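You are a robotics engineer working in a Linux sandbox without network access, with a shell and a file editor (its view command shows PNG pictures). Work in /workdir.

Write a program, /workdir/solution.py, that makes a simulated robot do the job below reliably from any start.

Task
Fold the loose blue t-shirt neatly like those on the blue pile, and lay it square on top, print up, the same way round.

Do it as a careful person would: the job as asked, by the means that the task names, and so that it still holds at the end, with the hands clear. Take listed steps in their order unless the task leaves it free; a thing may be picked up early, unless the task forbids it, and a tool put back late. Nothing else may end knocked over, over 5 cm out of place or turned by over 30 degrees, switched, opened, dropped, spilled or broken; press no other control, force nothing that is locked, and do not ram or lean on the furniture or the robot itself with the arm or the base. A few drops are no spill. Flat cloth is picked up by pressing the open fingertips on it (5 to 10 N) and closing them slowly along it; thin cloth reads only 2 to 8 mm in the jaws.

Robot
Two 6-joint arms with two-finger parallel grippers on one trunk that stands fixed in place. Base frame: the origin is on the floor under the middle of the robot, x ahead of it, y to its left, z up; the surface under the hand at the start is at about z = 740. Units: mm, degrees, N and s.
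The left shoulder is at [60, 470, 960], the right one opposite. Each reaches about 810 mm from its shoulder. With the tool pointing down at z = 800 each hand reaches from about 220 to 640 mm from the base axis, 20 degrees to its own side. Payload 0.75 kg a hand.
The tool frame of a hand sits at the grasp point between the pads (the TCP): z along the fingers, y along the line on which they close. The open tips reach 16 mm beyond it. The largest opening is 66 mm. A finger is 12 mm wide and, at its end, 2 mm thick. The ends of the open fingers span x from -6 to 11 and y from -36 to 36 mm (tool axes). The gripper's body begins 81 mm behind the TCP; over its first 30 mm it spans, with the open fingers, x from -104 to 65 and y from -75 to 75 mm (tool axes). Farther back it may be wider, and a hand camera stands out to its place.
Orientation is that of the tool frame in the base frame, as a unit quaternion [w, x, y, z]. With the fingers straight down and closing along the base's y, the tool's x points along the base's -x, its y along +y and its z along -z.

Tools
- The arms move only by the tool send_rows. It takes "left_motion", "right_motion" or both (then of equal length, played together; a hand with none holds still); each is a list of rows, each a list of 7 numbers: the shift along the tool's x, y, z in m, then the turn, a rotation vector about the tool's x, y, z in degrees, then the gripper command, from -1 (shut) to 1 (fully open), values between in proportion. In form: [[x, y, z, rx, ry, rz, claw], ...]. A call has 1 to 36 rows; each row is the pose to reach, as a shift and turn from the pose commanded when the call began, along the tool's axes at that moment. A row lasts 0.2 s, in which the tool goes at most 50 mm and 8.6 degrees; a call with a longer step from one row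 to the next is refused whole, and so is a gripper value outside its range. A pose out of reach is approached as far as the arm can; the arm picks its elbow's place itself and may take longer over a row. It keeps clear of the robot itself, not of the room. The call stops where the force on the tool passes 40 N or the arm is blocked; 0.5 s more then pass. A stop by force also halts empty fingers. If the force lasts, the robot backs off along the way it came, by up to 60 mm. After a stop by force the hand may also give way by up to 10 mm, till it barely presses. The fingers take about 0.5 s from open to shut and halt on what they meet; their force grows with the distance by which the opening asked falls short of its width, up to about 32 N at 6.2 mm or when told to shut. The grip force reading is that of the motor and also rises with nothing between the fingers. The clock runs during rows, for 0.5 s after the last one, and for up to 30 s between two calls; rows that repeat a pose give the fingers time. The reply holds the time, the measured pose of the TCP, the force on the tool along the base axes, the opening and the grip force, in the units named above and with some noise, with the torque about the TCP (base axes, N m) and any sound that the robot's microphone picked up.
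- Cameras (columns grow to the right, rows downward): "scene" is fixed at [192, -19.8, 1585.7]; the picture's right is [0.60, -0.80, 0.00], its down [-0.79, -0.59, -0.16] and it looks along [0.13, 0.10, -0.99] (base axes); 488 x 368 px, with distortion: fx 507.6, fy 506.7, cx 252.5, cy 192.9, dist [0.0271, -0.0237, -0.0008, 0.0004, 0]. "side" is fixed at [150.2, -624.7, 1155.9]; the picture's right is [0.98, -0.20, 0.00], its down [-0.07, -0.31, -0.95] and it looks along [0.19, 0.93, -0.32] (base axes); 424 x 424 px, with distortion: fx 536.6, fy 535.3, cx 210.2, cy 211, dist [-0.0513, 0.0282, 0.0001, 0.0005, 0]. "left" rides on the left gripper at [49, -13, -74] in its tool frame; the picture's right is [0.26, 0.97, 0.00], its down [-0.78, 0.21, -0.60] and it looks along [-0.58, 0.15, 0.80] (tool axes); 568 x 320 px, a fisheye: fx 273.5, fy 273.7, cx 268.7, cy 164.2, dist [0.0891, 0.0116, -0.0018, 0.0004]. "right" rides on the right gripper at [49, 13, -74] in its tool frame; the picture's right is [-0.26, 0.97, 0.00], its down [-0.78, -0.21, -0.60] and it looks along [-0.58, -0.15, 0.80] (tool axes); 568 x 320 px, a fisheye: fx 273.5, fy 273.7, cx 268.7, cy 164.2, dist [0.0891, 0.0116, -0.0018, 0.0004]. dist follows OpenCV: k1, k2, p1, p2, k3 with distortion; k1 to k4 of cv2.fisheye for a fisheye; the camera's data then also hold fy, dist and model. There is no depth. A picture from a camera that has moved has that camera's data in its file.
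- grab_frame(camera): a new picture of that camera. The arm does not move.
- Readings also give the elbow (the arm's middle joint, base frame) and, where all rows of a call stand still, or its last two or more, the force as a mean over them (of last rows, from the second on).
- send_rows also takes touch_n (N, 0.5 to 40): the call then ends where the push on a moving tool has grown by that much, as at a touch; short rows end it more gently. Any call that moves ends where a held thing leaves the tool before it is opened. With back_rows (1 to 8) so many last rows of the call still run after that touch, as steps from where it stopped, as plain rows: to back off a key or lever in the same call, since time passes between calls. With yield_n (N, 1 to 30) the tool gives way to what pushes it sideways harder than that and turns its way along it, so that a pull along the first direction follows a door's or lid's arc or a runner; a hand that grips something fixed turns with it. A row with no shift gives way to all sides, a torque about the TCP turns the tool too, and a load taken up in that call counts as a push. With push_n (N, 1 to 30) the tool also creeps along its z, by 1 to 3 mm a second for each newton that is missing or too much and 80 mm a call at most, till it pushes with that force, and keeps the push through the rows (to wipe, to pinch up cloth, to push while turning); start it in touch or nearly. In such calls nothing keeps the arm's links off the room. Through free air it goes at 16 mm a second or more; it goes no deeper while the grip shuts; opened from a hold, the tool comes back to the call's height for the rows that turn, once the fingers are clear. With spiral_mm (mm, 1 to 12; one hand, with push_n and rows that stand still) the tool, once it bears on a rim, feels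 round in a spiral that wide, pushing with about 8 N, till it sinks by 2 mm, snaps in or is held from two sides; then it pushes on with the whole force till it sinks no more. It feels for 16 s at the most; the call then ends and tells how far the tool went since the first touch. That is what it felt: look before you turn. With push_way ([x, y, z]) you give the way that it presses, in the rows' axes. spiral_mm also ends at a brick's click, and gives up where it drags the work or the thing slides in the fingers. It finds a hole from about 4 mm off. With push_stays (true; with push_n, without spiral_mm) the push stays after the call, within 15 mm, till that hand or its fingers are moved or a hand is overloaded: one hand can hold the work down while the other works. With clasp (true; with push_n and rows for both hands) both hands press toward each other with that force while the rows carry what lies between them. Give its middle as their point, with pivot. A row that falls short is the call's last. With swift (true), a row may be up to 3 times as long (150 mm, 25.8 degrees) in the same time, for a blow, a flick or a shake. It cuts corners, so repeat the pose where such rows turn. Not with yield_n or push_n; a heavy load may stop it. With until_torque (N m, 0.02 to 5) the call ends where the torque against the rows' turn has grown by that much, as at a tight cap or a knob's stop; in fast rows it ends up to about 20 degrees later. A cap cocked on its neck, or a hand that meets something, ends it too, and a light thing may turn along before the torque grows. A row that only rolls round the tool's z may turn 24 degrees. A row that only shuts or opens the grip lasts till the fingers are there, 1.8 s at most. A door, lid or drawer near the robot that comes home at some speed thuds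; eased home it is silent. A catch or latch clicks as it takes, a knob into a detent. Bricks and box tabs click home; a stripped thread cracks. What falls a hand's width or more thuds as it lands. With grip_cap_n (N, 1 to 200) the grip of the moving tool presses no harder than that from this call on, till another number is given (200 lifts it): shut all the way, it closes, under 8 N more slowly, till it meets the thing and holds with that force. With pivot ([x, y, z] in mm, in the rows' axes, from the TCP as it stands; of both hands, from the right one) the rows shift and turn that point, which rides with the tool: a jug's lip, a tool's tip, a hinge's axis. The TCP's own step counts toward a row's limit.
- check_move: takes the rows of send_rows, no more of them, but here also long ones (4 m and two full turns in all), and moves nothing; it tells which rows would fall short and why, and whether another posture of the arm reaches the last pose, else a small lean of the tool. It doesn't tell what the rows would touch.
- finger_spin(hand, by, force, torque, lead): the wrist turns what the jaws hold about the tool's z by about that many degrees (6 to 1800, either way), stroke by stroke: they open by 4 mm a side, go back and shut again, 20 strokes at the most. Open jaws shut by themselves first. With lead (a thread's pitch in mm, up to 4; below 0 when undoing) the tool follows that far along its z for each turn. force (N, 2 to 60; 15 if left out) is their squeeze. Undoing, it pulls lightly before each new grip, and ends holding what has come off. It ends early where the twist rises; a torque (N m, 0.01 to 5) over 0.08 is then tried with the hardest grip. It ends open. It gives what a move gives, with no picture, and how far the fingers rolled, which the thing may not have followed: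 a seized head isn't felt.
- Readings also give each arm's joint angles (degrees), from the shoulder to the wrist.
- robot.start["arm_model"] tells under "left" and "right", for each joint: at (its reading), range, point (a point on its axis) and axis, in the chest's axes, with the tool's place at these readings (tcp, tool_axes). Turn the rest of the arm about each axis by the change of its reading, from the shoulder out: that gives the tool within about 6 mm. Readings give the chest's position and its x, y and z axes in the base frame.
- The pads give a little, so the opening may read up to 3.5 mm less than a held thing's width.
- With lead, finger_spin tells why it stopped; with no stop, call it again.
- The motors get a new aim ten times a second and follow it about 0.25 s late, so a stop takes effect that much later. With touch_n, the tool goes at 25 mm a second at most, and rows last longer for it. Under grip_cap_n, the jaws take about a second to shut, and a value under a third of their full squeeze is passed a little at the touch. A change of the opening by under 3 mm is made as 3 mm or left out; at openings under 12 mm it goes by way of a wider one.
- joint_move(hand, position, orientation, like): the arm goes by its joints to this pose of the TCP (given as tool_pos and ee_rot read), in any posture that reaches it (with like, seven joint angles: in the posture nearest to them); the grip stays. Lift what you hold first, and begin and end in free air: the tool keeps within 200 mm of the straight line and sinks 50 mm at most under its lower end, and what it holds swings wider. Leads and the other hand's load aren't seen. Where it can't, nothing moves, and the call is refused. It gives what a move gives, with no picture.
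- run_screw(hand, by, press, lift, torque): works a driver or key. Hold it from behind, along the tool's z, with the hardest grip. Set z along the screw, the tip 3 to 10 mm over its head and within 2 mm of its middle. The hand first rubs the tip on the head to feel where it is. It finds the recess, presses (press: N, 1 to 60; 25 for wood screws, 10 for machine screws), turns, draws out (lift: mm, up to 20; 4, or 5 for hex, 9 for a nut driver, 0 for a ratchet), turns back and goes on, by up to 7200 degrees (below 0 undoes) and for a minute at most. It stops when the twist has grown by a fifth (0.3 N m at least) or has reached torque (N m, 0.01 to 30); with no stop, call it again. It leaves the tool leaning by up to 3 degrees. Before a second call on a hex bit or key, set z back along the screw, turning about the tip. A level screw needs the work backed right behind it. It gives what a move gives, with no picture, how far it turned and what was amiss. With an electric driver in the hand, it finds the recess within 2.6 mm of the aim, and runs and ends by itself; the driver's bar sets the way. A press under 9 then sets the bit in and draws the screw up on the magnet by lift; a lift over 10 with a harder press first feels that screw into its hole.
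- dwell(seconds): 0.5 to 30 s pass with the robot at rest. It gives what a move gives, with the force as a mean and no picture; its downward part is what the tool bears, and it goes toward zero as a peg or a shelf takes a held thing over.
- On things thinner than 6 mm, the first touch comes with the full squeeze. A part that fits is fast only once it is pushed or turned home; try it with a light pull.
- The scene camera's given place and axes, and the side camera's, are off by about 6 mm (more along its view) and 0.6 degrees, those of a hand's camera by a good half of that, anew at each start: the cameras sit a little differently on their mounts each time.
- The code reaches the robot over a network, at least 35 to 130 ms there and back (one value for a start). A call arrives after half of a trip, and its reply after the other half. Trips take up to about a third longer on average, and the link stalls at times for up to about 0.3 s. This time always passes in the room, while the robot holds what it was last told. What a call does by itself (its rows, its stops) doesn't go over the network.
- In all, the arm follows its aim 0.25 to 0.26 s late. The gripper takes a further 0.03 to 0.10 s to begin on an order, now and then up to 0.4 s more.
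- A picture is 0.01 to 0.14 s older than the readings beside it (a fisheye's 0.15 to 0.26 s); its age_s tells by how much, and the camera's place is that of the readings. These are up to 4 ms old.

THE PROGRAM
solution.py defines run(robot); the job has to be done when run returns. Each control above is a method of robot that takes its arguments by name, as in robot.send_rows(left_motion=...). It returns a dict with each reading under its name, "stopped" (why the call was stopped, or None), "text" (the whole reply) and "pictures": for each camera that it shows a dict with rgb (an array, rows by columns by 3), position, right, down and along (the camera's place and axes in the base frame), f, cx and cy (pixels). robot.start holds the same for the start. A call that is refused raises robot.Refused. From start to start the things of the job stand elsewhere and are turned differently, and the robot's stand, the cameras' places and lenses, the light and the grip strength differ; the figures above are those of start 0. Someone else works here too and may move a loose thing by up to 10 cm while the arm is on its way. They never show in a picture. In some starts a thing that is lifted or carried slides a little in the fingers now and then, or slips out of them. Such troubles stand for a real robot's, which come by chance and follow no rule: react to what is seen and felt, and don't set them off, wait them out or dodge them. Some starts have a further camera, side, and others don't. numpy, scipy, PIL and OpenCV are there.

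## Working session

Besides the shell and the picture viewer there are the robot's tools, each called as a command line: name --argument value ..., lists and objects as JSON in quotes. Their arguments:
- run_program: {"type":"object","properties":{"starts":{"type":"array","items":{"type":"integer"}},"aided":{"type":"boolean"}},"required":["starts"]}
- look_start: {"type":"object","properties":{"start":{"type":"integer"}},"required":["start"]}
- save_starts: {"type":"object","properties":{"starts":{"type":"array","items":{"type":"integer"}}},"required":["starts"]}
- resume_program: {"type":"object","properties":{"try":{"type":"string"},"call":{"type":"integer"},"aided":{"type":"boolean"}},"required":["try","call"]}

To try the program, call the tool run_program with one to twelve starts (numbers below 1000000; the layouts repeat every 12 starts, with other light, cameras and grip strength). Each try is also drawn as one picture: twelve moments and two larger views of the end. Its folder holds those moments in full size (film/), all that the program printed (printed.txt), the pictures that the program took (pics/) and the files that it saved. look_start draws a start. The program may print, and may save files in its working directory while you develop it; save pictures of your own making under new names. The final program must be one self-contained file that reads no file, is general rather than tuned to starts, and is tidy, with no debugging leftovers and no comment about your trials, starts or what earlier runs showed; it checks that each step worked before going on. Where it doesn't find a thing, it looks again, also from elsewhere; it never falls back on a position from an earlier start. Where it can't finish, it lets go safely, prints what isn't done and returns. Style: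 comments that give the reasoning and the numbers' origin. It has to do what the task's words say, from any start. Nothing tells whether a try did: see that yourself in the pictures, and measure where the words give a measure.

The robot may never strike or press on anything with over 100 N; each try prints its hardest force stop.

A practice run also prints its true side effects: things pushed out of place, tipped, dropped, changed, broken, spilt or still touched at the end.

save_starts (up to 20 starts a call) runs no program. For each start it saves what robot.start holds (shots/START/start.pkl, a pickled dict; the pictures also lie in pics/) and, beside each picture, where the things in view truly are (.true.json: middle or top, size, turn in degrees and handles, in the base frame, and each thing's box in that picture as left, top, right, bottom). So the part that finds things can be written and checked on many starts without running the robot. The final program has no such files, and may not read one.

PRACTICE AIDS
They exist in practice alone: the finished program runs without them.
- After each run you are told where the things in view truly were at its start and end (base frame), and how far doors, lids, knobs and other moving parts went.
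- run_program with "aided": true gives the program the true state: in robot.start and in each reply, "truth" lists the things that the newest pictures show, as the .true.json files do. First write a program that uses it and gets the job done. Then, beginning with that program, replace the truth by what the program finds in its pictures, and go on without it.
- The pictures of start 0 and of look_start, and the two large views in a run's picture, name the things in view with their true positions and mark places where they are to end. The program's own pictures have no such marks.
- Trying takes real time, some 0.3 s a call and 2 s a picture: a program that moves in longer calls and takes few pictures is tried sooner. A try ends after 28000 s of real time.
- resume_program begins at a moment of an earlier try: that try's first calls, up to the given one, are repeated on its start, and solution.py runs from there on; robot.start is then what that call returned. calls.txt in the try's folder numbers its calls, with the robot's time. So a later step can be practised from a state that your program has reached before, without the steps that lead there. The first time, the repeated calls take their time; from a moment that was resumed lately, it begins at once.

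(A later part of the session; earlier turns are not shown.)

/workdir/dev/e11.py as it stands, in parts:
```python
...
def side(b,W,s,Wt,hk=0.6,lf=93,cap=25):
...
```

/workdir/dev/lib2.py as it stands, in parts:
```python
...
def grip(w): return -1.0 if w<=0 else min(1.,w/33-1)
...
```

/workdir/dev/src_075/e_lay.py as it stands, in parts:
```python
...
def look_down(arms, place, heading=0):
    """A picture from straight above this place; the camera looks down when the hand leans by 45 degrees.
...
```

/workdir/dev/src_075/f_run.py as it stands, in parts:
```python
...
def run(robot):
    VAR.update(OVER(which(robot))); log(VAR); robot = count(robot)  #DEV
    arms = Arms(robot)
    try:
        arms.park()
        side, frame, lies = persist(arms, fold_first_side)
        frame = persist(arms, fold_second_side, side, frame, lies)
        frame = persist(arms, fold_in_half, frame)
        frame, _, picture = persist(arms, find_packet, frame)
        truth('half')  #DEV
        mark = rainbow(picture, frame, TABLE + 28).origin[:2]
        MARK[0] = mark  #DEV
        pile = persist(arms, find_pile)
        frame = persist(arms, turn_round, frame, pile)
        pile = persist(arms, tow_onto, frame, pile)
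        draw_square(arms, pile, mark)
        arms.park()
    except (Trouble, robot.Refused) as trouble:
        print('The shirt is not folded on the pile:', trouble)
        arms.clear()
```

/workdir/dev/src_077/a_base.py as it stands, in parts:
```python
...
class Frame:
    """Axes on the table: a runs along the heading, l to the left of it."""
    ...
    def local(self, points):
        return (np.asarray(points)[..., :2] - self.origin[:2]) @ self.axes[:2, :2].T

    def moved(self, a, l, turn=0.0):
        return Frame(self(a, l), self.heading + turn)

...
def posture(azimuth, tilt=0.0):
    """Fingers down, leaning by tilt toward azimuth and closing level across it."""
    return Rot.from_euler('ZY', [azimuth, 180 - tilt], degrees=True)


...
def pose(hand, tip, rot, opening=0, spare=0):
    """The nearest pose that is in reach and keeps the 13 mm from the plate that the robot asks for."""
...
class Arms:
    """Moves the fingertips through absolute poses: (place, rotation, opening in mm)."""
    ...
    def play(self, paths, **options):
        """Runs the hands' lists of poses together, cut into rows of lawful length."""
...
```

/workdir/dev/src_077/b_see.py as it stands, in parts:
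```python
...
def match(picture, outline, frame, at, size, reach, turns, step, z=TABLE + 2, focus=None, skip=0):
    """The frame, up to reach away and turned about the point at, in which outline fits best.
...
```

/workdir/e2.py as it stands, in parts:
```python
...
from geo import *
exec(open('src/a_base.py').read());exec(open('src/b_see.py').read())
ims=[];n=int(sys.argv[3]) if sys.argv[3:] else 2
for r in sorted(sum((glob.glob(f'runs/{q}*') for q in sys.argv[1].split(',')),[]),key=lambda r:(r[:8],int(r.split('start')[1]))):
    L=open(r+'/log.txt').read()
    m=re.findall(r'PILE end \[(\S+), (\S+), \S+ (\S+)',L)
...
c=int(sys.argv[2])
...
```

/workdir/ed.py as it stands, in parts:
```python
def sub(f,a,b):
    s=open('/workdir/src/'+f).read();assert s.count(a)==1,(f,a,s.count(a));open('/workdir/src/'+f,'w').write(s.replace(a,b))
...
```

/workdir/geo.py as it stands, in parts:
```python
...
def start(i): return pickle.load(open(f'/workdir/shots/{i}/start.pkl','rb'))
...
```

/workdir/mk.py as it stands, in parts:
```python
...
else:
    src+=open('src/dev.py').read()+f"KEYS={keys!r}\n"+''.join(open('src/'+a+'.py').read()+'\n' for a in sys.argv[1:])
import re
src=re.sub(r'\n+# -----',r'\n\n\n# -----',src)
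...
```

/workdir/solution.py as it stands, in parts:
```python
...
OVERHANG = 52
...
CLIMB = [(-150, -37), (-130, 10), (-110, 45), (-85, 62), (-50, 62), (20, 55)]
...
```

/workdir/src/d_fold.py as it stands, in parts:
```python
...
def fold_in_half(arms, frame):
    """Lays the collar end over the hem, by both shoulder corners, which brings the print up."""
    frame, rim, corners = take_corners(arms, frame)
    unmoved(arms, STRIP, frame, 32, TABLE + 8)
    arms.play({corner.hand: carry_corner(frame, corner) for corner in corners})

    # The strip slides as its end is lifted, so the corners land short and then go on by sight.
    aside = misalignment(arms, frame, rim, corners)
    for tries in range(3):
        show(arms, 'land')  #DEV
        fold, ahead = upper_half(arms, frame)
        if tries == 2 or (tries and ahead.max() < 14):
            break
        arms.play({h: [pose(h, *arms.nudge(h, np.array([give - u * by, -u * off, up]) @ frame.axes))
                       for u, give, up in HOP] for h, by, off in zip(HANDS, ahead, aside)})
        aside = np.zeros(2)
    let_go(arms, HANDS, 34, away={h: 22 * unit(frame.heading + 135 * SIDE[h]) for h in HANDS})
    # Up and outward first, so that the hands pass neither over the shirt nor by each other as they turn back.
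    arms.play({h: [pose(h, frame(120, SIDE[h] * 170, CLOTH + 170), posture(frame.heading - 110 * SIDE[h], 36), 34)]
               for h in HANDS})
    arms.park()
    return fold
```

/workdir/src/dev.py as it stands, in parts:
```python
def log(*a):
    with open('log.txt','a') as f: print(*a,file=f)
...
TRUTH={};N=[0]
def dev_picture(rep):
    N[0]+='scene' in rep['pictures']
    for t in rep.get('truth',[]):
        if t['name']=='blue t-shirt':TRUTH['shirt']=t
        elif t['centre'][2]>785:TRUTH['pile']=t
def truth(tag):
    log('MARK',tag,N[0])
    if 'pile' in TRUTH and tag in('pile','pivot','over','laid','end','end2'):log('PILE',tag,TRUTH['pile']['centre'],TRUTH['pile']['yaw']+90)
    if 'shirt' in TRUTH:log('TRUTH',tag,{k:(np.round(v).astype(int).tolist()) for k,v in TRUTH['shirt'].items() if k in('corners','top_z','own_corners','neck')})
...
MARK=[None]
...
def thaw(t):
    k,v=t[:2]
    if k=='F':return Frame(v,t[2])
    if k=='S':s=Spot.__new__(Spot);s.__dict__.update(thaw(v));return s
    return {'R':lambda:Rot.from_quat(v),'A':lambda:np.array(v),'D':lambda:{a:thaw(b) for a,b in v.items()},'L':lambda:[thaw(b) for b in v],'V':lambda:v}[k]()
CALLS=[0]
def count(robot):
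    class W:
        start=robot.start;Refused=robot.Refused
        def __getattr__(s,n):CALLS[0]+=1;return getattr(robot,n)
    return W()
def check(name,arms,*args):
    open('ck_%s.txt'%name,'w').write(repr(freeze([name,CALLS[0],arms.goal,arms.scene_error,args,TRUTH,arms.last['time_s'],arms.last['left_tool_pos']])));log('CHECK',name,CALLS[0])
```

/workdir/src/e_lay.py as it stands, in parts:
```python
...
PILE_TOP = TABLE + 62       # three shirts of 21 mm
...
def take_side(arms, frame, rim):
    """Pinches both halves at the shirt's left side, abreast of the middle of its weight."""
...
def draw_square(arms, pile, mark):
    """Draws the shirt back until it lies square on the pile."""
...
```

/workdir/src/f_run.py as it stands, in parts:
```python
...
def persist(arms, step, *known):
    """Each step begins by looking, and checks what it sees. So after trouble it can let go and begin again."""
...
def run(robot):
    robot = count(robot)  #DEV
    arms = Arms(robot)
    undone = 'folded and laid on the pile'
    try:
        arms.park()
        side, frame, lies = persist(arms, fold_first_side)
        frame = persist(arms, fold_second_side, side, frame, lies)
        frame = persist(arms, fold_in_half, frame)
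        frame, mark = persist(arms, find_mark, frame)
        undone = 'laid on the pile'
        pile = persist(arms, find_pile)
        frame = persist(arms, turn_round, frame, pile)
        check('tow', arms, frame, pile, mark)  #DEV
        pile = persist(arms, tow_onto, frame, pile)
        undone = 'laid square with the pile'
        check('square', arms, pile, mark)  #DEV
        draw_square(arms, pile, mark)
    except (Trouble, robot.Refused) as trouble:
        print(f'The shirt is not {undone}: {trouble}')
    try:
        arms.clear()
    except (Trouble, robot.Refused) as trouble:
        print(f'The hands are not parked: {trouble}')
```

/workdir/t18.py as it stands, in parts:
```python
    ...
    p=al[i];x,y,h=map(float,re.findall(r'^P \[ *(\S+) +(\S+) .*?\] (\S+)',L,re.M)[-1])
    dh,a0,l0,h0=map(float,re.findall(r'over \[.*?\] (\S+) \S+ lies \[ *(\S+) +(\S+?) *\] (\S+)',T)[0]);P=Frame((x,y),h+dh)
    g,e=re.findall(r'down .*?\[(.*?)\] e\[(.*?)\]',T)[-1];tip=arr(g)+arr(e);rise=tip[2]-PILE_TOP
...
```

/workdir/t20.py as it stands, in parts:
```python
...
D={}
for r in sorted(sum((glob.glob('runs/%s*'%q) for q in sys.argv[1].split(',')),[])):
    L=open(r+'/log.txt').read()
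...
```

```bash
cd /workdir && cat > t21.py <<'E'
# truth near/far through the stages of the draw, with measured and planned
import glob,numpy as np,re,sys,ast
exec(open('src/a_base.py').read())
E=[]
for r in sorted(sum((glob.glob('runs/%s*'%q) for q in sys.argv[1].split(',')),[])):
    L=open(r+'/log.txt').read()
    if 'MARK over' not in L:continue
    out=[];F=None
    for l in L[L.index('MARK over'):].split('\n'):
        m=re.match(r'PILE (over|laid) \[(\S+), (\S+), \S+ (\S+)',l)
        if m:F=Frame((float(m[2]),float(m[3])),float(m[4])).moved(-114.5,0)
        m=re.match(r'TRUTH (over|laid) (.*)',l)
        if m:
            T=ast.literal_eval(m[2]);c=F.local(np.array(T['corners'],float));c=c[np.lexsort((c[:,1]>0,c[:,0]>c[:,0].mean()))]
            t=np.r_[(c[0]+c[1])/2,(c[2]+c[3])/2];out.append('T(%d %d|%d %d)'%tuple(t.round()));last=t,c,T['top_z']
        m=re.search(r'lies \[ *(\S+) +(\S+?) *\] (\S+)',l)
        if m:out.append('M(%d %d|%d)'%(float(m[1]),float(m[2]),float(m[2])+195*np.sin(np.radians(float(m[3])))))
        m=re.match(r'draw (\S+) \[ *(\S+) +(\S+) .*array\(\[ *(\S+), +(\S+?) *\]\), (\S+)\)',l)
        if m:out.append('\n      l%s pull %s %s P(%d %d|%d)'%(m[1],m[2],m[3],float(m[4]),float(m[5]),float(m[5])+195*np.sin(np.radians(float(m[6])))))
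        if l.startswith(('TROUBLE','STOPPED','SHORT')):out.append(l[:5])
    print(r[5:].ljust(12),*out,'corners l',last[1][:,1].round(),'top',last[2]);E.append(last[0])
print(np.mean(E,0).round(1),np.std(E,0).round(1))
E
python t21.py 078; grep -A200 "MARK over" runs/078_start124/log.txt | cut -c1-220 | head -70; python e2.py 078 6 | cut -c1-50 >/dev/null
```

```text
078_start120 T(71 10|260 -6) M(54 2|-7) 
      l5 pull -26. 0. P(28 2|-3) M(33 -2|-5) T(49 2|246 1) 
      l10 pull -33. 0. P(0 -3|0) M(-6 -9|2) T(10 -7|200 19) corners l [-97.  84. -77. 115.] top 842
078_start123 T(64 4|257 15) M(60 1|22) 
      l-20 pull -33. -3. P(28 -1|9) M(25 -2|-2) T(32 0|225 -2) 
      l5 pull -25. 0. P(0 -2|0) M(-4 -12|-8) T(6 -5|199 -8) corners l [-100.   91. -116.  100.] top 839
078_start124 T(67 1|255 2) M(59 5|7) 
      l-10 pull -31. -3. P(28 2|2) M(24 1|-1) T(34 0|228 -12) 
      l5 pull -24. 0. P(0 1|0) STOPP SHORT SHORT TROUB M(14 1|-4) T(29 -2|223 -11) corners l [ -90.   85. -113.   92.] top 843
078_start130 T(67 5|259 9) M(63 6|11) 
      l-10 pull -35. -3. P(28 3|5) M(27 -1|7) T(31 1|228 5) 
      l-15 pull -27. 0. P(0 0|1) M(-9 -3|7) T(-2 -1|197 1) corners l [-90.  88. -90.  92.] top 844
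078_start55  T(75 15|259 -8) M(55 14|-6) 
      l0 pull -27. -6. P(28 7|-2) M(26 4|4) T(44 8|236 9) 
      l-15 pull -26. -6. P(0 -2|0) M(-2 -5|2) T(15 1|212 8) corners l [-88.  91. -85. 100.] top 845
078_start64  T(62 7|253 -1) M(55 5|9) 
      l-10 pull -27. -3. P(28 2|5) M(21 0|1) T(31 1|230 -9) 
      l0 pull -21. 0. P(0 0|1) M(-6 0|-3) T(7 2|208 -13) corners l [ -87.   91. -112.   86.] top 842
[ 10.6  -1.9 206.4  -0.7] [ 9.5  3.1  9.  11.4]
MARK over 19
PILE over [340.0, 478.0, 792.0] -13.0
TRUTH over {'corners': [[455, 355, 802], [500, 541, 806], [319, 578, 817], [269, 402, 811]], 'top_z': 846, 'own_corners': [[473, 507, 793], [436, 371, 779], [429, 500, 820], [397, 501, 807]], 'neck': [470, 444, 775]}
rainbow 0.88 (array([123.,  10.]), -5.0)
  print [60. 14.] -5.0
seen ('F', [224.01174144418255, 477.82793356955756], -14.71660176780066) place [140.   4.]
over [ -6. -13.   0.] -2 0.96 lies [59.  5.] 0.6
  look left [ 0. -6.] 2 0.99 lag [ 2. -3.  1.] tilt 0.0 az 90.0 rise 0
draw -10 [-31.  -3.   0.] plan (array([28.,  2.]), 0.2)
  look left [-10.   3.] 0 0.97 lag [ 1. -2.  4.] tilt 0.0 az 90.0 rise 0
down t 158.2 | l [277. 475. 795.] e[ 5. -3.  5.] F[-5.  1. 24.] w46.4
  miss left [-2.  1.]
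shut t 160.8 | l [277. 475. 797.] e[12. -3.  7.] F[ 1.  0. 18.] w4.3
drawn t 162.6 | l [255. 475. 815.] e[ 4. -4.  0.] F[ 8. -0. -4.] w3.4
rainbow 0.87 (array([88.,  6.]), -9.0)
  print [25. 14.] -9.0
lies [24.  1.] -0.8 [26. 26. 23. 23.]
MARK laid 19
PILE laid [341.0, 478.0, 792.0] -12.0
TRUTH laid {'corners': [[422, 346, 806], [478, 539, 827], [292, 579, 816], [233, 411, 826]], 'top_z': 843, 'own_corners': [[463, 506, 807], [422, 365, 798], [402, 497, 821], [373, 500, 807]], 'neck': [457, 433, 807]}
draw 5 [-24.   0.   0.] plan (array([0., 1.]), -0.1)
  look left [-7.  2.] 2 0.94 lag [ 1. -2.  1.] tilt 0.0 az 90.0 rise 0
down t 180.6 | l [249. 493. 798.] e[ 4. -3.  4.] F[-7.  0. 23.] w45.0
  miss left [-2.  1.]
STOPPED stopped in row 1 (left hand): the force on the tool passed its limit at 46 N (the readings are from after the stop); the commanded pose is now the measured one time_s: 181.4 ; left_tool_pos: [255.2, 493.1, 819.5]
STOP in shut
  look left [-7.  2.] 0 0.96 lag [ 2. -0.  2.] tilt 0.0 az 90.0 rise -12
SHORT ["left hand out of reach, approached as far as the arm can: row 3 (row 3: the arm would meet the robot's body; short by 7.0 mm and 0.0 degrees)"] {'left': (array([241., 493., 799.]), np.float64(4.0))}
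SHORT ["left hand out of reach, approached as far as the arm can: row 1 (row 1: the arm would meet the robot's body; short by 12.0 mm and 0.0 degrees)"] {'left': (array([241., 493., 799.]), np.float64(4.0))}
down t 192.7 | l [242. 495. 792.] e[-1. -0. 19.] F[-0.  0.  4.] w45.8
  miss left [ 4. -1.]
shut t 195.4 | l [242. 495. 795.] e[-2. -1. 17.] F[5. 0. 0.] w0.0
MISS ['left']
  look left [ 4. -1.] 0 0.96 lag [-7. -2. 17.] tilt 0.0 az 90.0 rise -3
down t 199.8 | l [257. 493. 809.] e[-0. -1. 20.] F[1. 0. 3.] w45.6
  miss left [-5. -1.]
shut t 202.4 | l [257. 493. 812.] e[-3. -1. 16.] F[ 3. -0. -5.] w0.0
MISS ['left']
  look left [ 2. -1.] 0 0.93 lag [-1. -1. 19.] tilt 0.0 az 90.0 rise 15
down t 206.8 | l [256. 492. 826.] e[ 0. -1. 19.] F[2. 1. 3.] w45.9
  miss left [1. 0.]
shut t 209.0 | l [256. 492. 829.] e[-2. -1. 16.] F[ 1. -1. -3.] w0.0
MISS ['left']
TROUBLE the cloth could not be pinched
REBASE left [-2. -2. 15.] 0.7358454713336893
rainbow 0.9 (array([78.,  4.]), -11.0)
  print [15. 15.] -11.0
lies [14.  1.] -1.7 [17. 17. 12. 11.]
MARK laid 19
PILE laid [336.0, 480.0, 792.0] -14.0
TRUTH laid {'corners': [[409, 345, 807], [468, 542, 824], [282, 581, 816], [222, 416, 826]], 'top_z': 843, 'own_corners': [[451, 506, 808], [410, 363, 800], [392, 498, 820], [363, 502, 807]], 'neck': [446, 433, 805]}
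MARK end 19
PILE end [336.0, 480.0, 792.0] -14.0
TRUTH end {'corners': [[409, 345, 807], [468, 542, 824], [282, 581, 816], [222, 416, 826]], 'top_z': 843, 'own_corners': [[451, 506, 808], [410, 363, 800], [392, 498, 820], [363, 502, 807]], 'neck': [446, 433, 805]}
```

View /workdir/m.png

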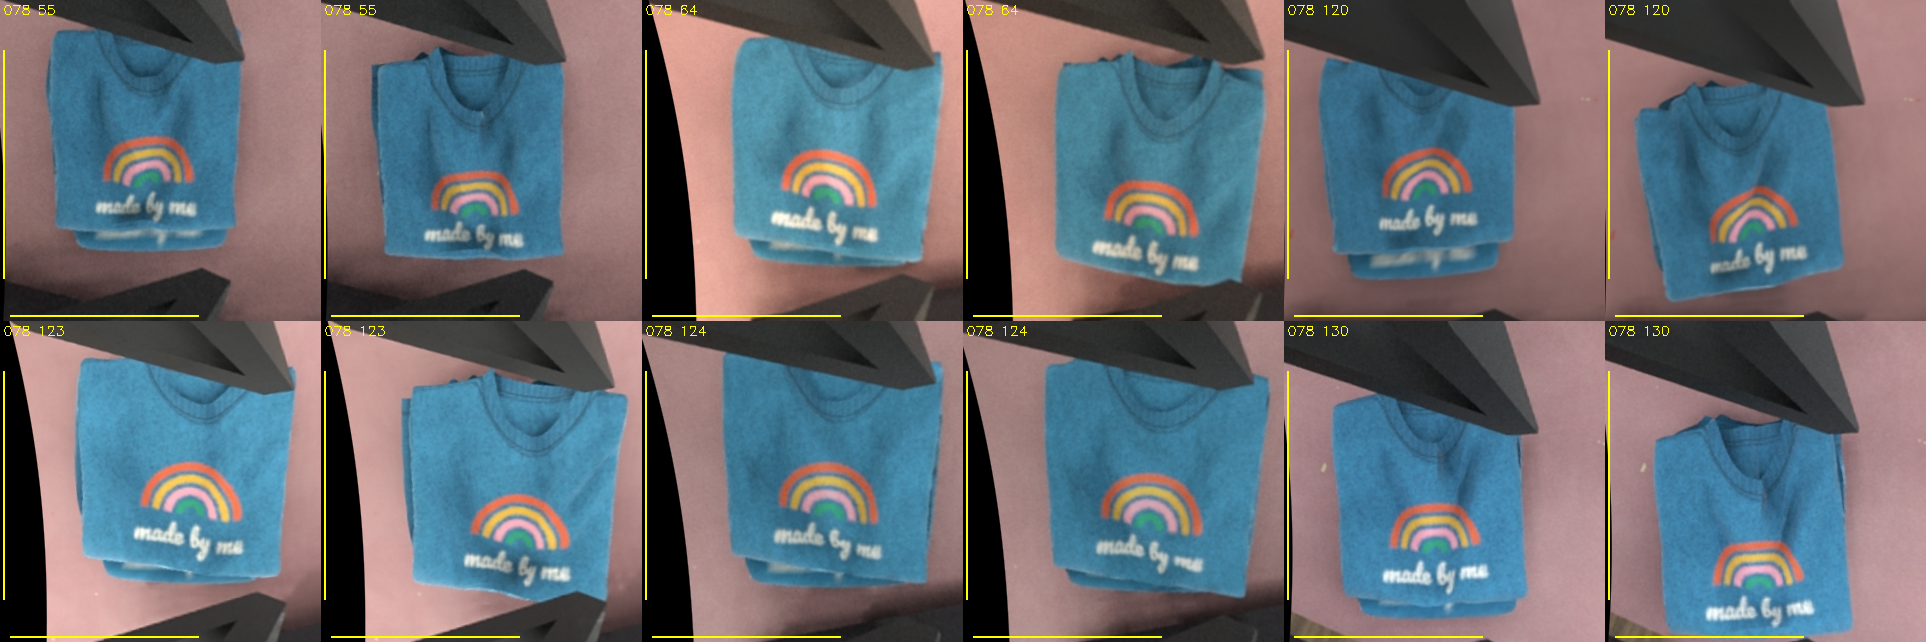

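```bash
cd /workdir && cat > t22.py <<'E'
# widths of the packet (truth corners) through the stages, and extents on the pile
import glob,numpy as np,re,sys,ast
exec(open('src/a_base.py').read())
E=[]
for r in sorted(sum((glob.glob('runs/%s*'%q) for q in sys.argv[1].split(',')),[])):
    L=open(r+'/log.txt').read()
    if 'TRUTH end' not in L:continue
    row=[]
    for tag in ('half','pivot','over','end'):
        m=re.findall(r'TRUTH %s (.*)'%tag,L)
        if not m:row+=[np.nan]*2;continue
        T=ast.literal_eval(m[-1]);c=np.array(T['corners'],float);n=np.array(T['neck'],float)
        c=c[np.argsort(np.linalg.norm(c[:,:2]-n[:2],axis=1))]
        row+=[np.linalg.norm((c[2]-c[3])[:2]),np.linalg.norm((c[0]-c[1])[:2])]
    x,y,h=map(float,re.findall(r'PILE end \[(\S+), (\S+), \S+ (\S+)',L)[-1]);F=Frame((x,y),h).moved(-114.5,0)
    c=F.local(c);row+=[c[:,1].min(),c[:,1].max(),np.ptp(c[:,1]),c[:,0].min(),F.local(n)[0]]
    E.append(row);print(r[5:].ljust(12),np.round(row))
print('near/far width at half, pivot, over, end; lmin lmax span amin neck');print(np.nanmean(E,0).round());print(np.nanstd(E,0).round())
E
python t22.py 074,075,076,078; grep -h "^MARK" runs/078_start64/log.txt | tr '\n' ' '
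```

```text
074_start39  [ 188.  187.   nan   nan  187.  183.  179.  199. -104.   95.  199.   -1.
  206.]
074_start43  [174. 190.  nan  nan 176. 188. 171. 187. -83. 111. 194.   9. 210.]
074_start44  [191. 185.  nan  nan 184. 188. 180. 195. -99. 102. 201.  -1. 205.]
074_start45  [ 188.  187.   nan   nan  184.  195.  180.  208. -115.   92.  208.   -7.
  202.]
074_start52  [ 189.  195.   nan   nan  184.  186.  177.  198. -116.   85.  200.   -6.
  204.]
074_start54  [190. 184.  nan  nan 184. 196. 179. 187. -99.  91. 190.  -3. 200.]
075_start46  [191. 193.  nan  nan 182. 201. 174. 194. -89. 105. 194.  -5. 199.]
075_start47  [189. 199.  nan  nan 186. 194. 182. 197. -94. 103. 197.   3. 217.]
075_start49  [189. 196.  nan  nan 186. 184. 186. 194. -95.  98. 193.  14. 224.]
075_start50  [189. 192.  nan  nan 188. 170. 182. 179. -95. 100. 195.   2. 216.]
075_start53  [ 189.  189.   nan   nan  186.  207.  182.  203. -102.  101.  203.    1.
  210.]
075_start56  [175. 184.  nan  nan 180. 201. 177. 196. -84. 111. 195.  11. 219.]
075_start57  [ 190.  180.   nan   nan  186.  203.  179.  193. -104.   88.  192.    4.
  216.]
075_start72  [188. 203.  nan  nan 182. 174. 179. 185. -89. 100. 189.   2. 218.]
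076_start51  [ 189.  193.   nan   nan  188.  186.  180.  187. -104.   89.  192.    1.
  204.]
076_start55  [185. 202.  nan  nan 187. 189. 179. 184. -91. 106. 197.   8. 217.]
076_start58  [189. 192.  nan  nan 186. 191. 177. 195. -97.  98. 195.   0. 209.]
076_start59  [ 189.  172.   nan   nan  184.  190.  177.  191. -111.   87.  198.   -2.
  214.]
076_start64  [ 200.  193.   nan   nan  197.  199.  192.  192. -118.   93.  211.   -4.
  212.]
076_start66  [ 190.  189.   nan   nan  184.  189.  182.  194. -101.   92.  194.   10.
  212.]
078_start120 [189. 200.  nan  nan 186. 194. 182. 195. -97. 115. 213.  -1. 217.]
078_start123 [ 197.  207.   nan   nan  199.  196.  191.  217. -116.  100.  217.   -0.
  214.]
078_start124 [ 191.  186.   nan   nan  183.  191.  176.  206. -113.   92.  205.   19.
  233.]
078_start130 [190. 177.  nan  nan 183. 188. 178. 183. -90.  92. 183.  -2. 205.]
078_start55  [187. 200.  nan  nan 189. 181. 180. 186. -88. 100. 189.  11. 215.]
078_start64  [ 190.  196.   nan   nan  188.  183.  179.  198. -112.   91.  203.   -2.
  205.]
near/far width at half, pivot, over, end; lmin lmax span amin neck
[ 189.  191.   nan   nan  186.  190.  180.  194. -100.   98.  198.    2.
  212.]
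[ 5.  8. nan nan  4.  8.  4.  8. 10.  8.  8.  7.  8.]
MARK hold0 3 MARK first 4 MARK pulled 6 MARK hold1 7 MARK hold1 8 MARK second 9 MARK drawn 10 MARK land 12 MARK land 13 MARK half 14 MARK pile 14 MARK round 17 MARK over 18 MARK laid 18 MARK laid 18 MARK end 18 /workdir/t22.py:18: RuntimeWarning: Mean of empty slice
  print('near/far width at half, pivot, over, end; lmin lmax span amin neck');print(np.nanmean(E,0).round());print(np.nanstd(E,0).round())
numpy/lib/_nanfunctions_impl.py:2015: RuntimeWarning: Degrees of freedom <= 0 for slice.
  var = nanvar(a, axis=axis, dtype=dtype, out=out, ddof=ddof,
```

```bash
cd /workdir && cat > t23.py <<'E'
import glob,numpy as np,re,sys,collections
exec(open('src/a_base.py').read())
G=collections.OrderedDict()
for r in sorted(glob.glob('runs/*')):
    try:L=open(r+'/log.txt').read();S=open(r+'/solution.py').read()
    except:continue
    m=re.findall(r'PILE (\w+) \[(\S+), (\S+), \S+ (\S+)',L)
    if len(m)<2:continue
    A,B=[Frame((float(x[1]),float(x[2])),float(x[3])) for x in (m[0],m[-1])]
    d=A.local(B(0,0));far=A.local(B(95,0))[1]
    key=(r[5:8],''.join(re.findall(r'^(?:CLIMB|OVERHANG) = (.*)',S,re.M))[:110],''.join(re.findall(r'^VAR.*',S,re.M)[-1:])[:110])
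    G.setdefault(key,[]).append((round(d[1]),round(B.heading-A.heading),round(far)))
for k,v in G.items():print(k[0],k[1],k[2] if 'VAR' in k[1] else '','far:',[x[2] for x in v])
E
python t23.py
```

```text
035   far: [-1]
038   far: [4]
040   far: [22]
045   far: [6, 9, 7, 6, 8]
046   far: [14]
047   far: [7]
048   far: [10]
049   far: [13]
050   far: [7]
051   far: [17]
052   far: [7]
053   far: [12]
054   far: [6]
055   far: [30]
058   far: [0]
063 66  far: [16, 19, 8, 24]
064 56  far: [12, 3, 7, 14, 18]
066 60  far: [26, 12, 12, 14, 19, 12]
067 60  far: [19, 16, 17, 20, 22, 14]
068 60  far: [19, 15, 23, 20, 16, 15]
069 60  far: [4, 15, 16]
072 60  far: [16, 10, 9, 18, 15]
073 60  far: [18, 19, 19, 18, 13, 11]
074 52  far: [13, 3, 24, 9, 20, 10]
075 52  far: [25, 13, 25, 16, 22, 21, 18, 15]
076 52[(-150, -37), (-130, 10), (-110, 45), (-85, 62), (-50, 62), (20, 55)]  far: [20, 20, 15, 21, 15, 16]
078 52[(-150, -37), (-130, 10), (-110, 45), (-85, 62), (-50, 62), (20, 55)]  far: [21, 19, 14, 17, 20, 17]
```

View /workdir/start0/pics/000_side.png

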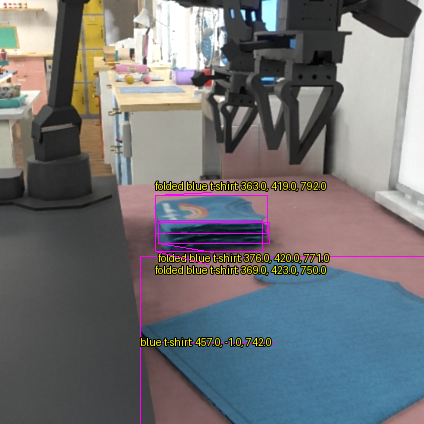

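```bash
cd /workdir && ls runs/078*/pics/000_side.png; grep -H CHECK runs/078*/log.txt; python - <<'E'
s=open('mk.py').read()
s=s.replace("""+f"KEYS={keys!r}\\n\"""","""+f"KEYS={keys!r}\\n"+'CKS=['+','.join(open(f).read() for q in open('cks.txt').read().split() for f in sorted(glob.glob(f'runs/{q}*/ck_*.txt')))+']\\n'""")
open('mk.py','w').write(s);print(s)
E
echo 078 > cks.txt
cat > src/r1.py <<'E'
def restore(robot):
    cks=[thaw(c) for c in CKS]
    name,calls,goal,err,args,tr,t,pos=min(cks,key=lambda c:abs(c[6]-robot.start['time_s'])+np.linalg.norm(np.array(c[7])-robot.start['left_tool_pos']))
    arms=Arms(robot);arms.goal={h:tuple(g) for h,g in goal.items()};arms.scene_error=err;TRUTH.update(tr);truth('pile')
    log('RESUME',name,calls,t,robot.start['time_s'])
    return arms,name,args
def run(robot):
    arms,name,args=restore(robot)
    try:
        if name=='tow':
            frame,pile,mark=args;pile=persist(arms,tow_onto,frame,pile)
        else:pile,mark=args
        draw_square(arms,pile,mark)
    except Trouble as t:print(t)
E
sed -n '/^def tow_onto/,/^def on_pile/p' src/e_lay.py
```

```text
runs/078_start120/pics/000_side.png
runs/078_start123/pics/000_side.png
runs/078_start124/pics/000_side.png
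runs/078_start130/pics/000_side.png
runs/078_start55/pics/000_side.png
runs/078_start64/pics/000_side.png
runs/078_start120/log.txt:CHECK tow 87
runs/078_start120/log.txt:CHECK square 106
runs/078_start123/log.txt:CHECK tow 94
runs/078_start123/log.txt:CHECK square 113
runs/078_start124/log.txt:CHECK tow 83
runs/078_start124/log.txt:CHECK square 102
runs/078_start130/log.txt:CHECK tow 91
runs/078_start130/log.txt:CHECK square 110
runs/078_start55/log.txt:CHECK tow 100
runs/078_start55/log.txt:CHECK square 121
runs/078_start64/log.txt:CHECK tow 83
runs/078_start64/log.txt:CHECK square 102
import sys,pickle,glob,os
keys={tuple(pickle.load(open(f,'rb'))['left_tool_pos']):int(f.split('/')[1]) for f in glob.glob('shots/*/start.pkl')}
fs=sorted(glob.glob('src/[a-z]_*.py'))
src=''.join(open(f).read() for f in fs)
if sys.argv[1:]==['final']:
    src=''.join(l for l in src.splitlines(True) if '#DEV' not in l)
else:
    src+=open('src/dev.py').read()+f"KEYS={keys!r}\n"+'CKS=['+','.join(open(f).read() for q in open('cks.txt').read().split() for f in sorted(glob.glob(f'runs/{q}*/ck_*.txt')))+']\n'+''.join(open('src/'+a+'.py').read()+'\n' for a in sys.argv[1:])
import re
src=re.sub(r'\n+# -----',r'\n\n\n# -----',src)
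open('solution.py','w').write(src);compile(src,'s','exec')

def tow_onto(arms, frame, pile):
    """Tows the shirt by its side up onto the pile. Held so, it has its axle 130 mm behind the hand."""
    frame, rim, _ = find_packet(arms, frame)
    truth('round')  #DEV
    pile = survey_pile(arms, pile)
    log('P', pile.origin, pile.heading, 'W', frame.origin, frame.heading)  #DEV
    grip = take_side(arms, frame, rim)
    drawbar, last = 130, grip.got[1] + 3        # the shirt draws the pile's top one a little way along
    begun, arrive = grip.frame.heading + 90, pile.heading + 90
    start = grip.frame(*grip.got) - drawbar * unit(begun)
    end = pile(grip.got[0] + OVERHANG, last) - drawbar * unit(arrive)
    # The axle runs on a Bezier curve that does its turning early, on the table, and meets the pile square.
    u, span = np.linspace(0, 1, 200)[:, None], np.linalg.norm(end - start)
    axle = ((1 - u) ** 3 * start + 3 * u * (1 - u) ** 2 * (start + 0.2 * span * unit(begun))
            + 3 * u ** 2 * (1 - u) * (end - 0.6 * span * unit(arrive)) + u ** 3 * end)
    travel = np.array([bearing(step) for step in np.gradient(axle, axis=0)])
    tips = axle + drawbar * np.array([unit(t) for t in travel])
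    # The hand stays high to the last, so that the shirt bears lightly on the pile. It ends a shirt's thickness up.
    tips[:, 2] = PILE_TOP + np.interp(pile.local(tips)[:, 1], *np.transpose(CLIMB + [(last - 18, 48), (last, 18)]))
    length = np.r_[0, np.cumsum(np.linalg.norm(np.diff(tips, axis=0), axis=1))]
    picks = np.searchsorted(length, np.linspace(0, length[-1] - 1e-6, 2 + int(length[-1] / 34)))
    arms.play({'left': [pose('left', tips[i], posture(travel[i] - 90 + grip.azimuth), spare=35) for i in picks]})
    show(arms, 'laid', ['left'])  #DEV
    let_go(arms, ['left'], 40, away={'left': 28 * unit(arrive)})
    return pile


def on_pile(picture, pile, mark):
```

```bash
cd /workdir && python - <<'E'
from ed import *
sub('e_lay.py',"    grip = take_side(arms, frame, rim)\n","    grip = take_side(arms, frame, rim)\n    return tow_held(arms, grip, pile)  #DEV\ndef tow_held(arms, grip, pile):  #DEV\n    check('held', arms, grip, pile, MARK[0])  #DEV\n")
sub('e_lay.py',"    arms.play({'left': [pose('left', tips[i], posture(travel[i] - 90 + grip.azimuth), spare=35) for i in picks]})\n","    if PROBE: picks = probe_tow(arms, pile, grip, tips, travel, picks)  #DEV\n    arms.play({'left': [pose('left', tips[i], posture(travel[i] - 90 + grip.azimuth), spare=35) for i in picks]})\n")
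sub('f_run.py',"        undone = 'laid on the pile'\n","        MARK[0] = mark  #DEV\n        undone = 'laid on the pile'\n")
open('src/dev.py','a').write('''PROBE=False
def probe_tow(arms,pile,grip,tips,travel,picks):
    k=[i for i in picks if pile.local(tips[i])[1]<-150];P=lambda i:pose('left',tips[i],posture(travel[i]-90+grip.azimuth),spare=35)
    arms.play({'left':[P(i) for i in k]})
    for i in picks[len(k):]:
        arms.play({'left':[P(i)]});rep=arms.robot.grab_frame(camera='side');dev_picture(rep)
        log('PROBE',pile.local(tips[i]).round(),round(tips[i][2]-PILE_TOP),[(t['centre'],t.get('yaw')) for t in rep['truth'] if t['name']!='blue t-shirt'][:1])
    return picks[-1:]
''')
sub('r1.py',"        else:pile,mark=args\n","        elif name=='held':\n            grip,pile,mark=args;pile=tow_held(arms,grip,pile)\n        else:pile,mark=args\n        if STOP:\n            look_down(arms,pile(135,12),pile.heading);truth('over');truth('end');return\n")
sub('r1.py',"    log('RESUME'","    MARK[0]=args[-1];CALLS[0]=calls;arms.robot=count(robot)\n    log('RESUME'")
sub('r1.py',"def restore","STOP=False\ndef restore")
E
echo "PROBE=True;STOP=True" > src/x4.py; python mk.py r1 x4
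```

```text
(no output)
```

resume_program --try "078_start120" --call 87 --aided true

```text
start 120: the program ran to its end; ended at 171 s after 42 calls; force stops 0; side effects: none; picture: runs/079_start120/film.png
truly, at the start (base frame, mm): blue t-shirt middle [457.0, -1.0, 742.0], its own corners (two of the hem, then the upper outer ends) [[304.0, -242.0, 742.0], [180.0, 67.0, 742.0], [469.0, 276.0, 743.0], [657.0, -192.0, 743.0]], the middle of its top edge [645.0, 75.0, 742.0], 100% lying open; folded blue t-shirt middle [363.0, 419.0, 792.0], turned -88.0 degrees; folded blue t-shirt middle [376.0, 420.0, 771.0], turned -87.0 degrees; folded blue t-shirt middle [368.0, 423.0, 750.0], turned -90.0 degrees
truly, at the end (base frame, mm): blue t-shirt middle [409.0, 444.0, 813.0], its own corners (two of the hem, then the upper outer ends) [[467.0, 527.0, 776.0], [490.0, 392.0, 788.0], [449.0, 471.0, 817.0], [420.0, 449.0, 807.0]], the middle of its top edge [502.0, 434.0, 775.0], 28% lying open; folded blue t-shirt middle [361.0, 434.0, 792.0], turned -82.0 degrees; folded blue t-shirt middle [376.0, 421.0, 771.0], turned -87.0 degrees; folded blue t-shirt middle [368.0, 423.0, 750.0], turned -90.0 degrees
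```

```bash
cd /workdir && grep -E "PROBE|CHECK|RESUME|PILE" runs/079*/log.txt; cat > v4.py <<'E'
import glob,cv2,numpy as np,sys
fs=sorted(glob.glob('runs/%s*/pics/*side.png'%sys.argv[1]))[1:]
ims=[cv2.resize(cv2.imread(f)[130:300,120:330],None,fx=2,fy=2,interpolation=cv2.INTER_CUBIC) for f in fs]
c=4
while len(ims)%c:ims.append(ims[0]*0)
cv2.imwrite('m.png',np.vstack([np.hstack(ims[i:i+c]) for i in range(0,len(ims),c)]))
E
python v4.py 079
```

```text
PILE pile [363.0, 419.0, 792.0] 2.0
RESUME tow 87 135.8 135.8
CHECK held 104
PROBE [ 152. -140.] -13 [([363.0, 419.0, 792.0], -88.0)]
PROBE [ 153. -128.] 14 [([363.0, 419.0, 792.0], -88.0)]
PROBE [ 154. -111.] 42 [([363.0, 419.0, 792.0], -88.0)]
PROBE [154. -86.] 61 [([363.0, 419.0, 792.0], -88.0)]
PROBE [155. -54.] 62 [([363.0, 419.0, 792.0], -88.0)]
PROBE [155. -24.] 59 [([363.0, 423.0, 792.0], -87.0)]
PROBE [154.   8.] 56 [([362.0, 430.0, 792.0], -84.0)]
PROBE [154.  41.] 52 [([361.0, 433.0, 792.0], -82.0)]
PROBE [153.  69.] 45 [([361.0, 434.0, 792.0], -82.0)]
PROBE [153.  85.] 18 [([361.0, 434.0, 792.0], -82.0)]
PILE over [361.0, 434.0, 792.0] 8.0
PILE end [361.0, 434.0, 792.0] 8.0
```

View /workdir/m.png

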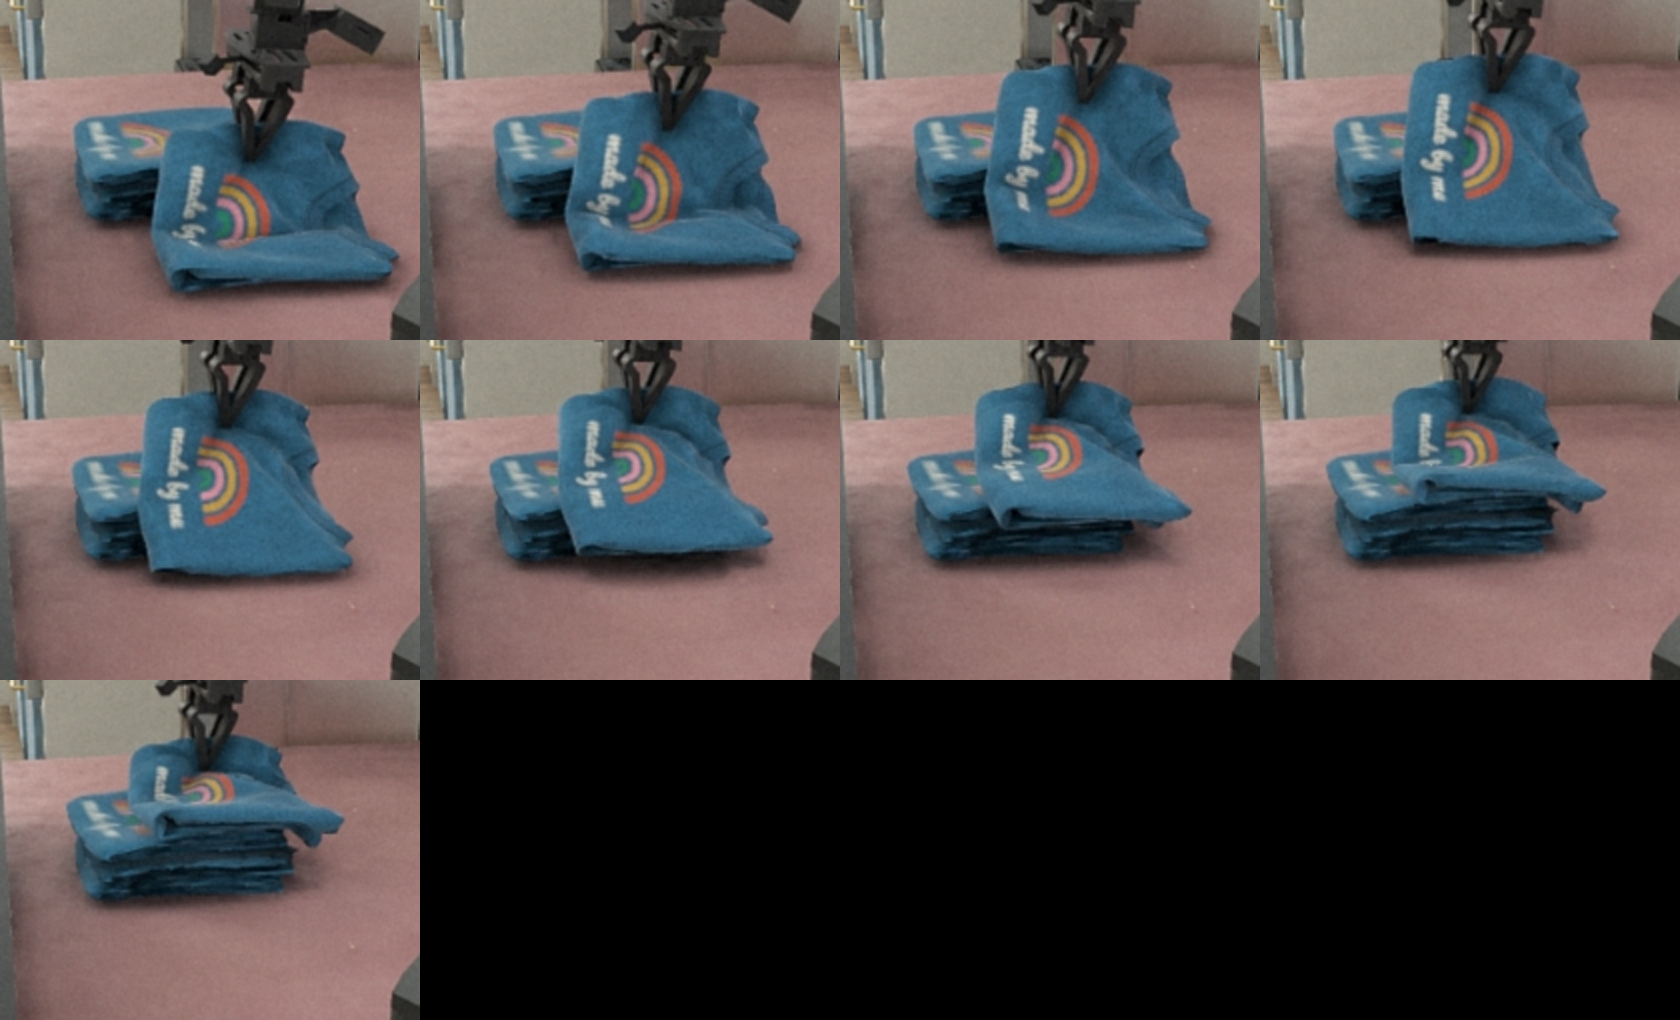

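```bash
cd /workdir && sed -n '85,106p' runs/079_start120/calls.txt | tr '\n' ';'; wc -l runs/079_start120/calls.txt; echo "078 079" > cks.txt
python - <<'E'
from ed import *
sub('e_lay.py',"CLIMB + [(last - 18, 48), (last, 18)]","CLIMB + [(last + l, up) for l, up in SETTLE]")
sub('e_lay.py',"(-50, 62), (20, 55)]\n","(-50, 62), (20, 55)]\nSETTLE = [(-18, 48), (0, 18)]\n")
E
cat > src/x4.py <<'E'
PROBE=True;STOP=True
CLIMB=[(-150,-37),(-130,10),(-110,45),(-85,65),(-50,85),(-15,92)]
SETTLE=[(-45,88),(-18,58),(0,18)]
E
python mk.py r1 x4
```

```text
85 130.3 s send_rows;86 133.2 s send_rows;87 135.8 s send_rows;88 135.9 s grab_frame;89 138.8 s send_rows;90 138.9 s grab_frame;91 140.0 s send_rows;92 140.1 s grab_frame;93 141.6 s send_rows;94 141.7 s grab_frame;95 142.8 s send_rows;96 145.2 s send_rows;97 145.3 s grab_frame;98 147.0 s send_rows;99 147.1 s grab_frame;100 148.6 s send_rows;101 149.4 s send_rows;102 151.2 s send_rows;103 152.6 s send_rows;104 152.7 s grab_frame;105 154.5 s send_rows;106 155.3 s send_rows;129 runs/079_start120/calls.txt
```

resume_program --try "079_start120" --call 104 --aided true

```text
start 120: the program ran to its end; ended at 171 s after 27 calls; force stops 0; side effects: none; picture: runs/080_start120/film.png
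truly, at the start (base frame, mm): blue t-shirt middle [457.0, -1.0, 742.0], its own corners (two of the hem, then the upper outer ends) [[304.0, -242.0, 742.0], [180.0, 67.0, 742.0], [469.0, 276.0, 743.0], [657.0, -192.0, 743.0]], the middle of its top edge [645.0, 75.0, 742.0], 100% lying open; folded blue t-shirt middle [363.0, 419.0, 792.0], turned -88.0 degrees; folded blue t-shirt middle [376.0, 420.0, 771.0], turned -87.0 degrees; folded blue t-shirt middle [368.0, 423.0, 750.0], turned -90.0 degrees
truly, at the end (base frame, mm): blue t-shirt middle [408.0, 443.0, 812.0], its own corners (two of the hem, then the upper outer ends) [[467.0, 520.0, 769.0], [490.0, 392.0, 794.0], [449.0, 467.0, 816.0], [419.0, 450.0, 807.0]], the middle of its top edge [503.0, 428.0, 778.0], 28% lying open; folded blue t-shirt middle [363.0, 423.0, 792.0], turned -85.0 degrees; folded blue t-shirt middle [376.0, 420.0, 771.0], turned -87.0 degrees; folded blue t-shirt middle [368.0, 423.0, 750.0], turned -90.0 degrees
```

```bash
cd /workdir && grep -E "PROBE|CHECK|RESUME|PILE|TRUTH over" runs/080*/log.txt; python v4.py 080
```

```text
PILE pile [363.0, 419.0, 792.0] 2.0
RESUME held 104 152.6 152.7
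CHECK held 104
PROBE [ 152. -140.] -13 [([363.0, 419.0, 792.0], -88.0)]
PROBE [ 153. -128.] 14 [([363.0, 419.0, 792.0], -88.0)]
PROBE [ 154. -111.] 42 [([363.0, 419.0, 792.0], -88.0)]
PROBE [154. -89.] 61 [([363.0, 419.0, 792.0], -88.0)]
PROBE [155. -61.] 78 [([363.0, 419.0, 792.0], -88.0)]
PROBE [155. -32.] 89 [([363.0, 420.0, 792.0], -88.0)]
PROBE [155.  -1.] 91 [([363.0, 423.0, 792.0], -86.0)]
PROBE [154.  31.] 89 [([363.0, 423.0, 792.0], -85.0)]
PROBE [154.  56.] 71 [([363.0, 423.0, 792.0], -85.0)]
PROBE [153.  74.] 42 [([363.0, 423.0, 792.0], -85.0)]
PROBE [153.  85.] 18 [([363.0, 423.0, 792.0], -85.0)]
PILE over [363.0, 423.0, 792.0] 5.0
TRUTH over {'corners': [[317, 345, 826], [515, 339, 814], [500, 532, 796], [316, 532, 812]], 'top_z': 842, 'own_corners': [[467, 520, 769], [490, 392, 794], [449, 467, 816], [419, 450, 807]], 'neck': [503, 428, 778]}
PILE end [363.0, 423.0, 792.0] 5.0
```

View /workdir/m.png

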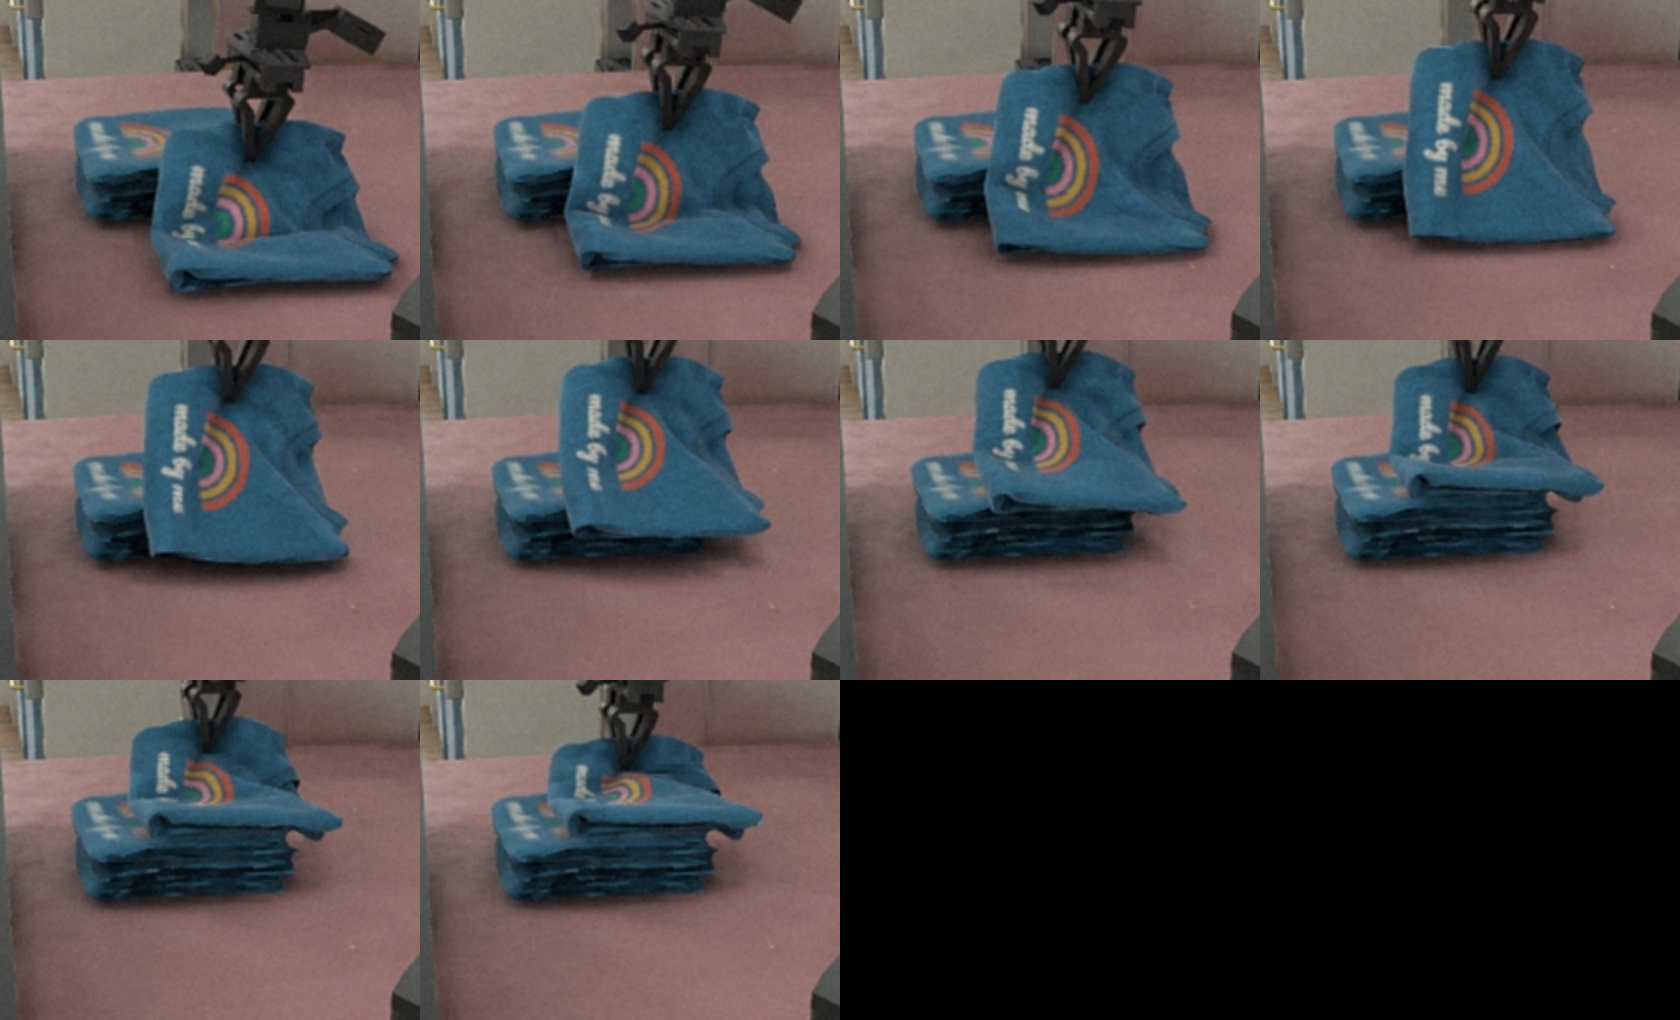

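```bash
cd /workdir && cat > src/x4.py <<'E'
PROBE=True;STOP=True
CLIMB=[(-150,-37),(-130,10),(-110,45),(-85,75),(-55,105),(-25,120)]
SETTLE=[(-70,118),(-42,92),(-18,58),(0,18)]
E
python mk.py r1 x4
```

```text
(no output)
```

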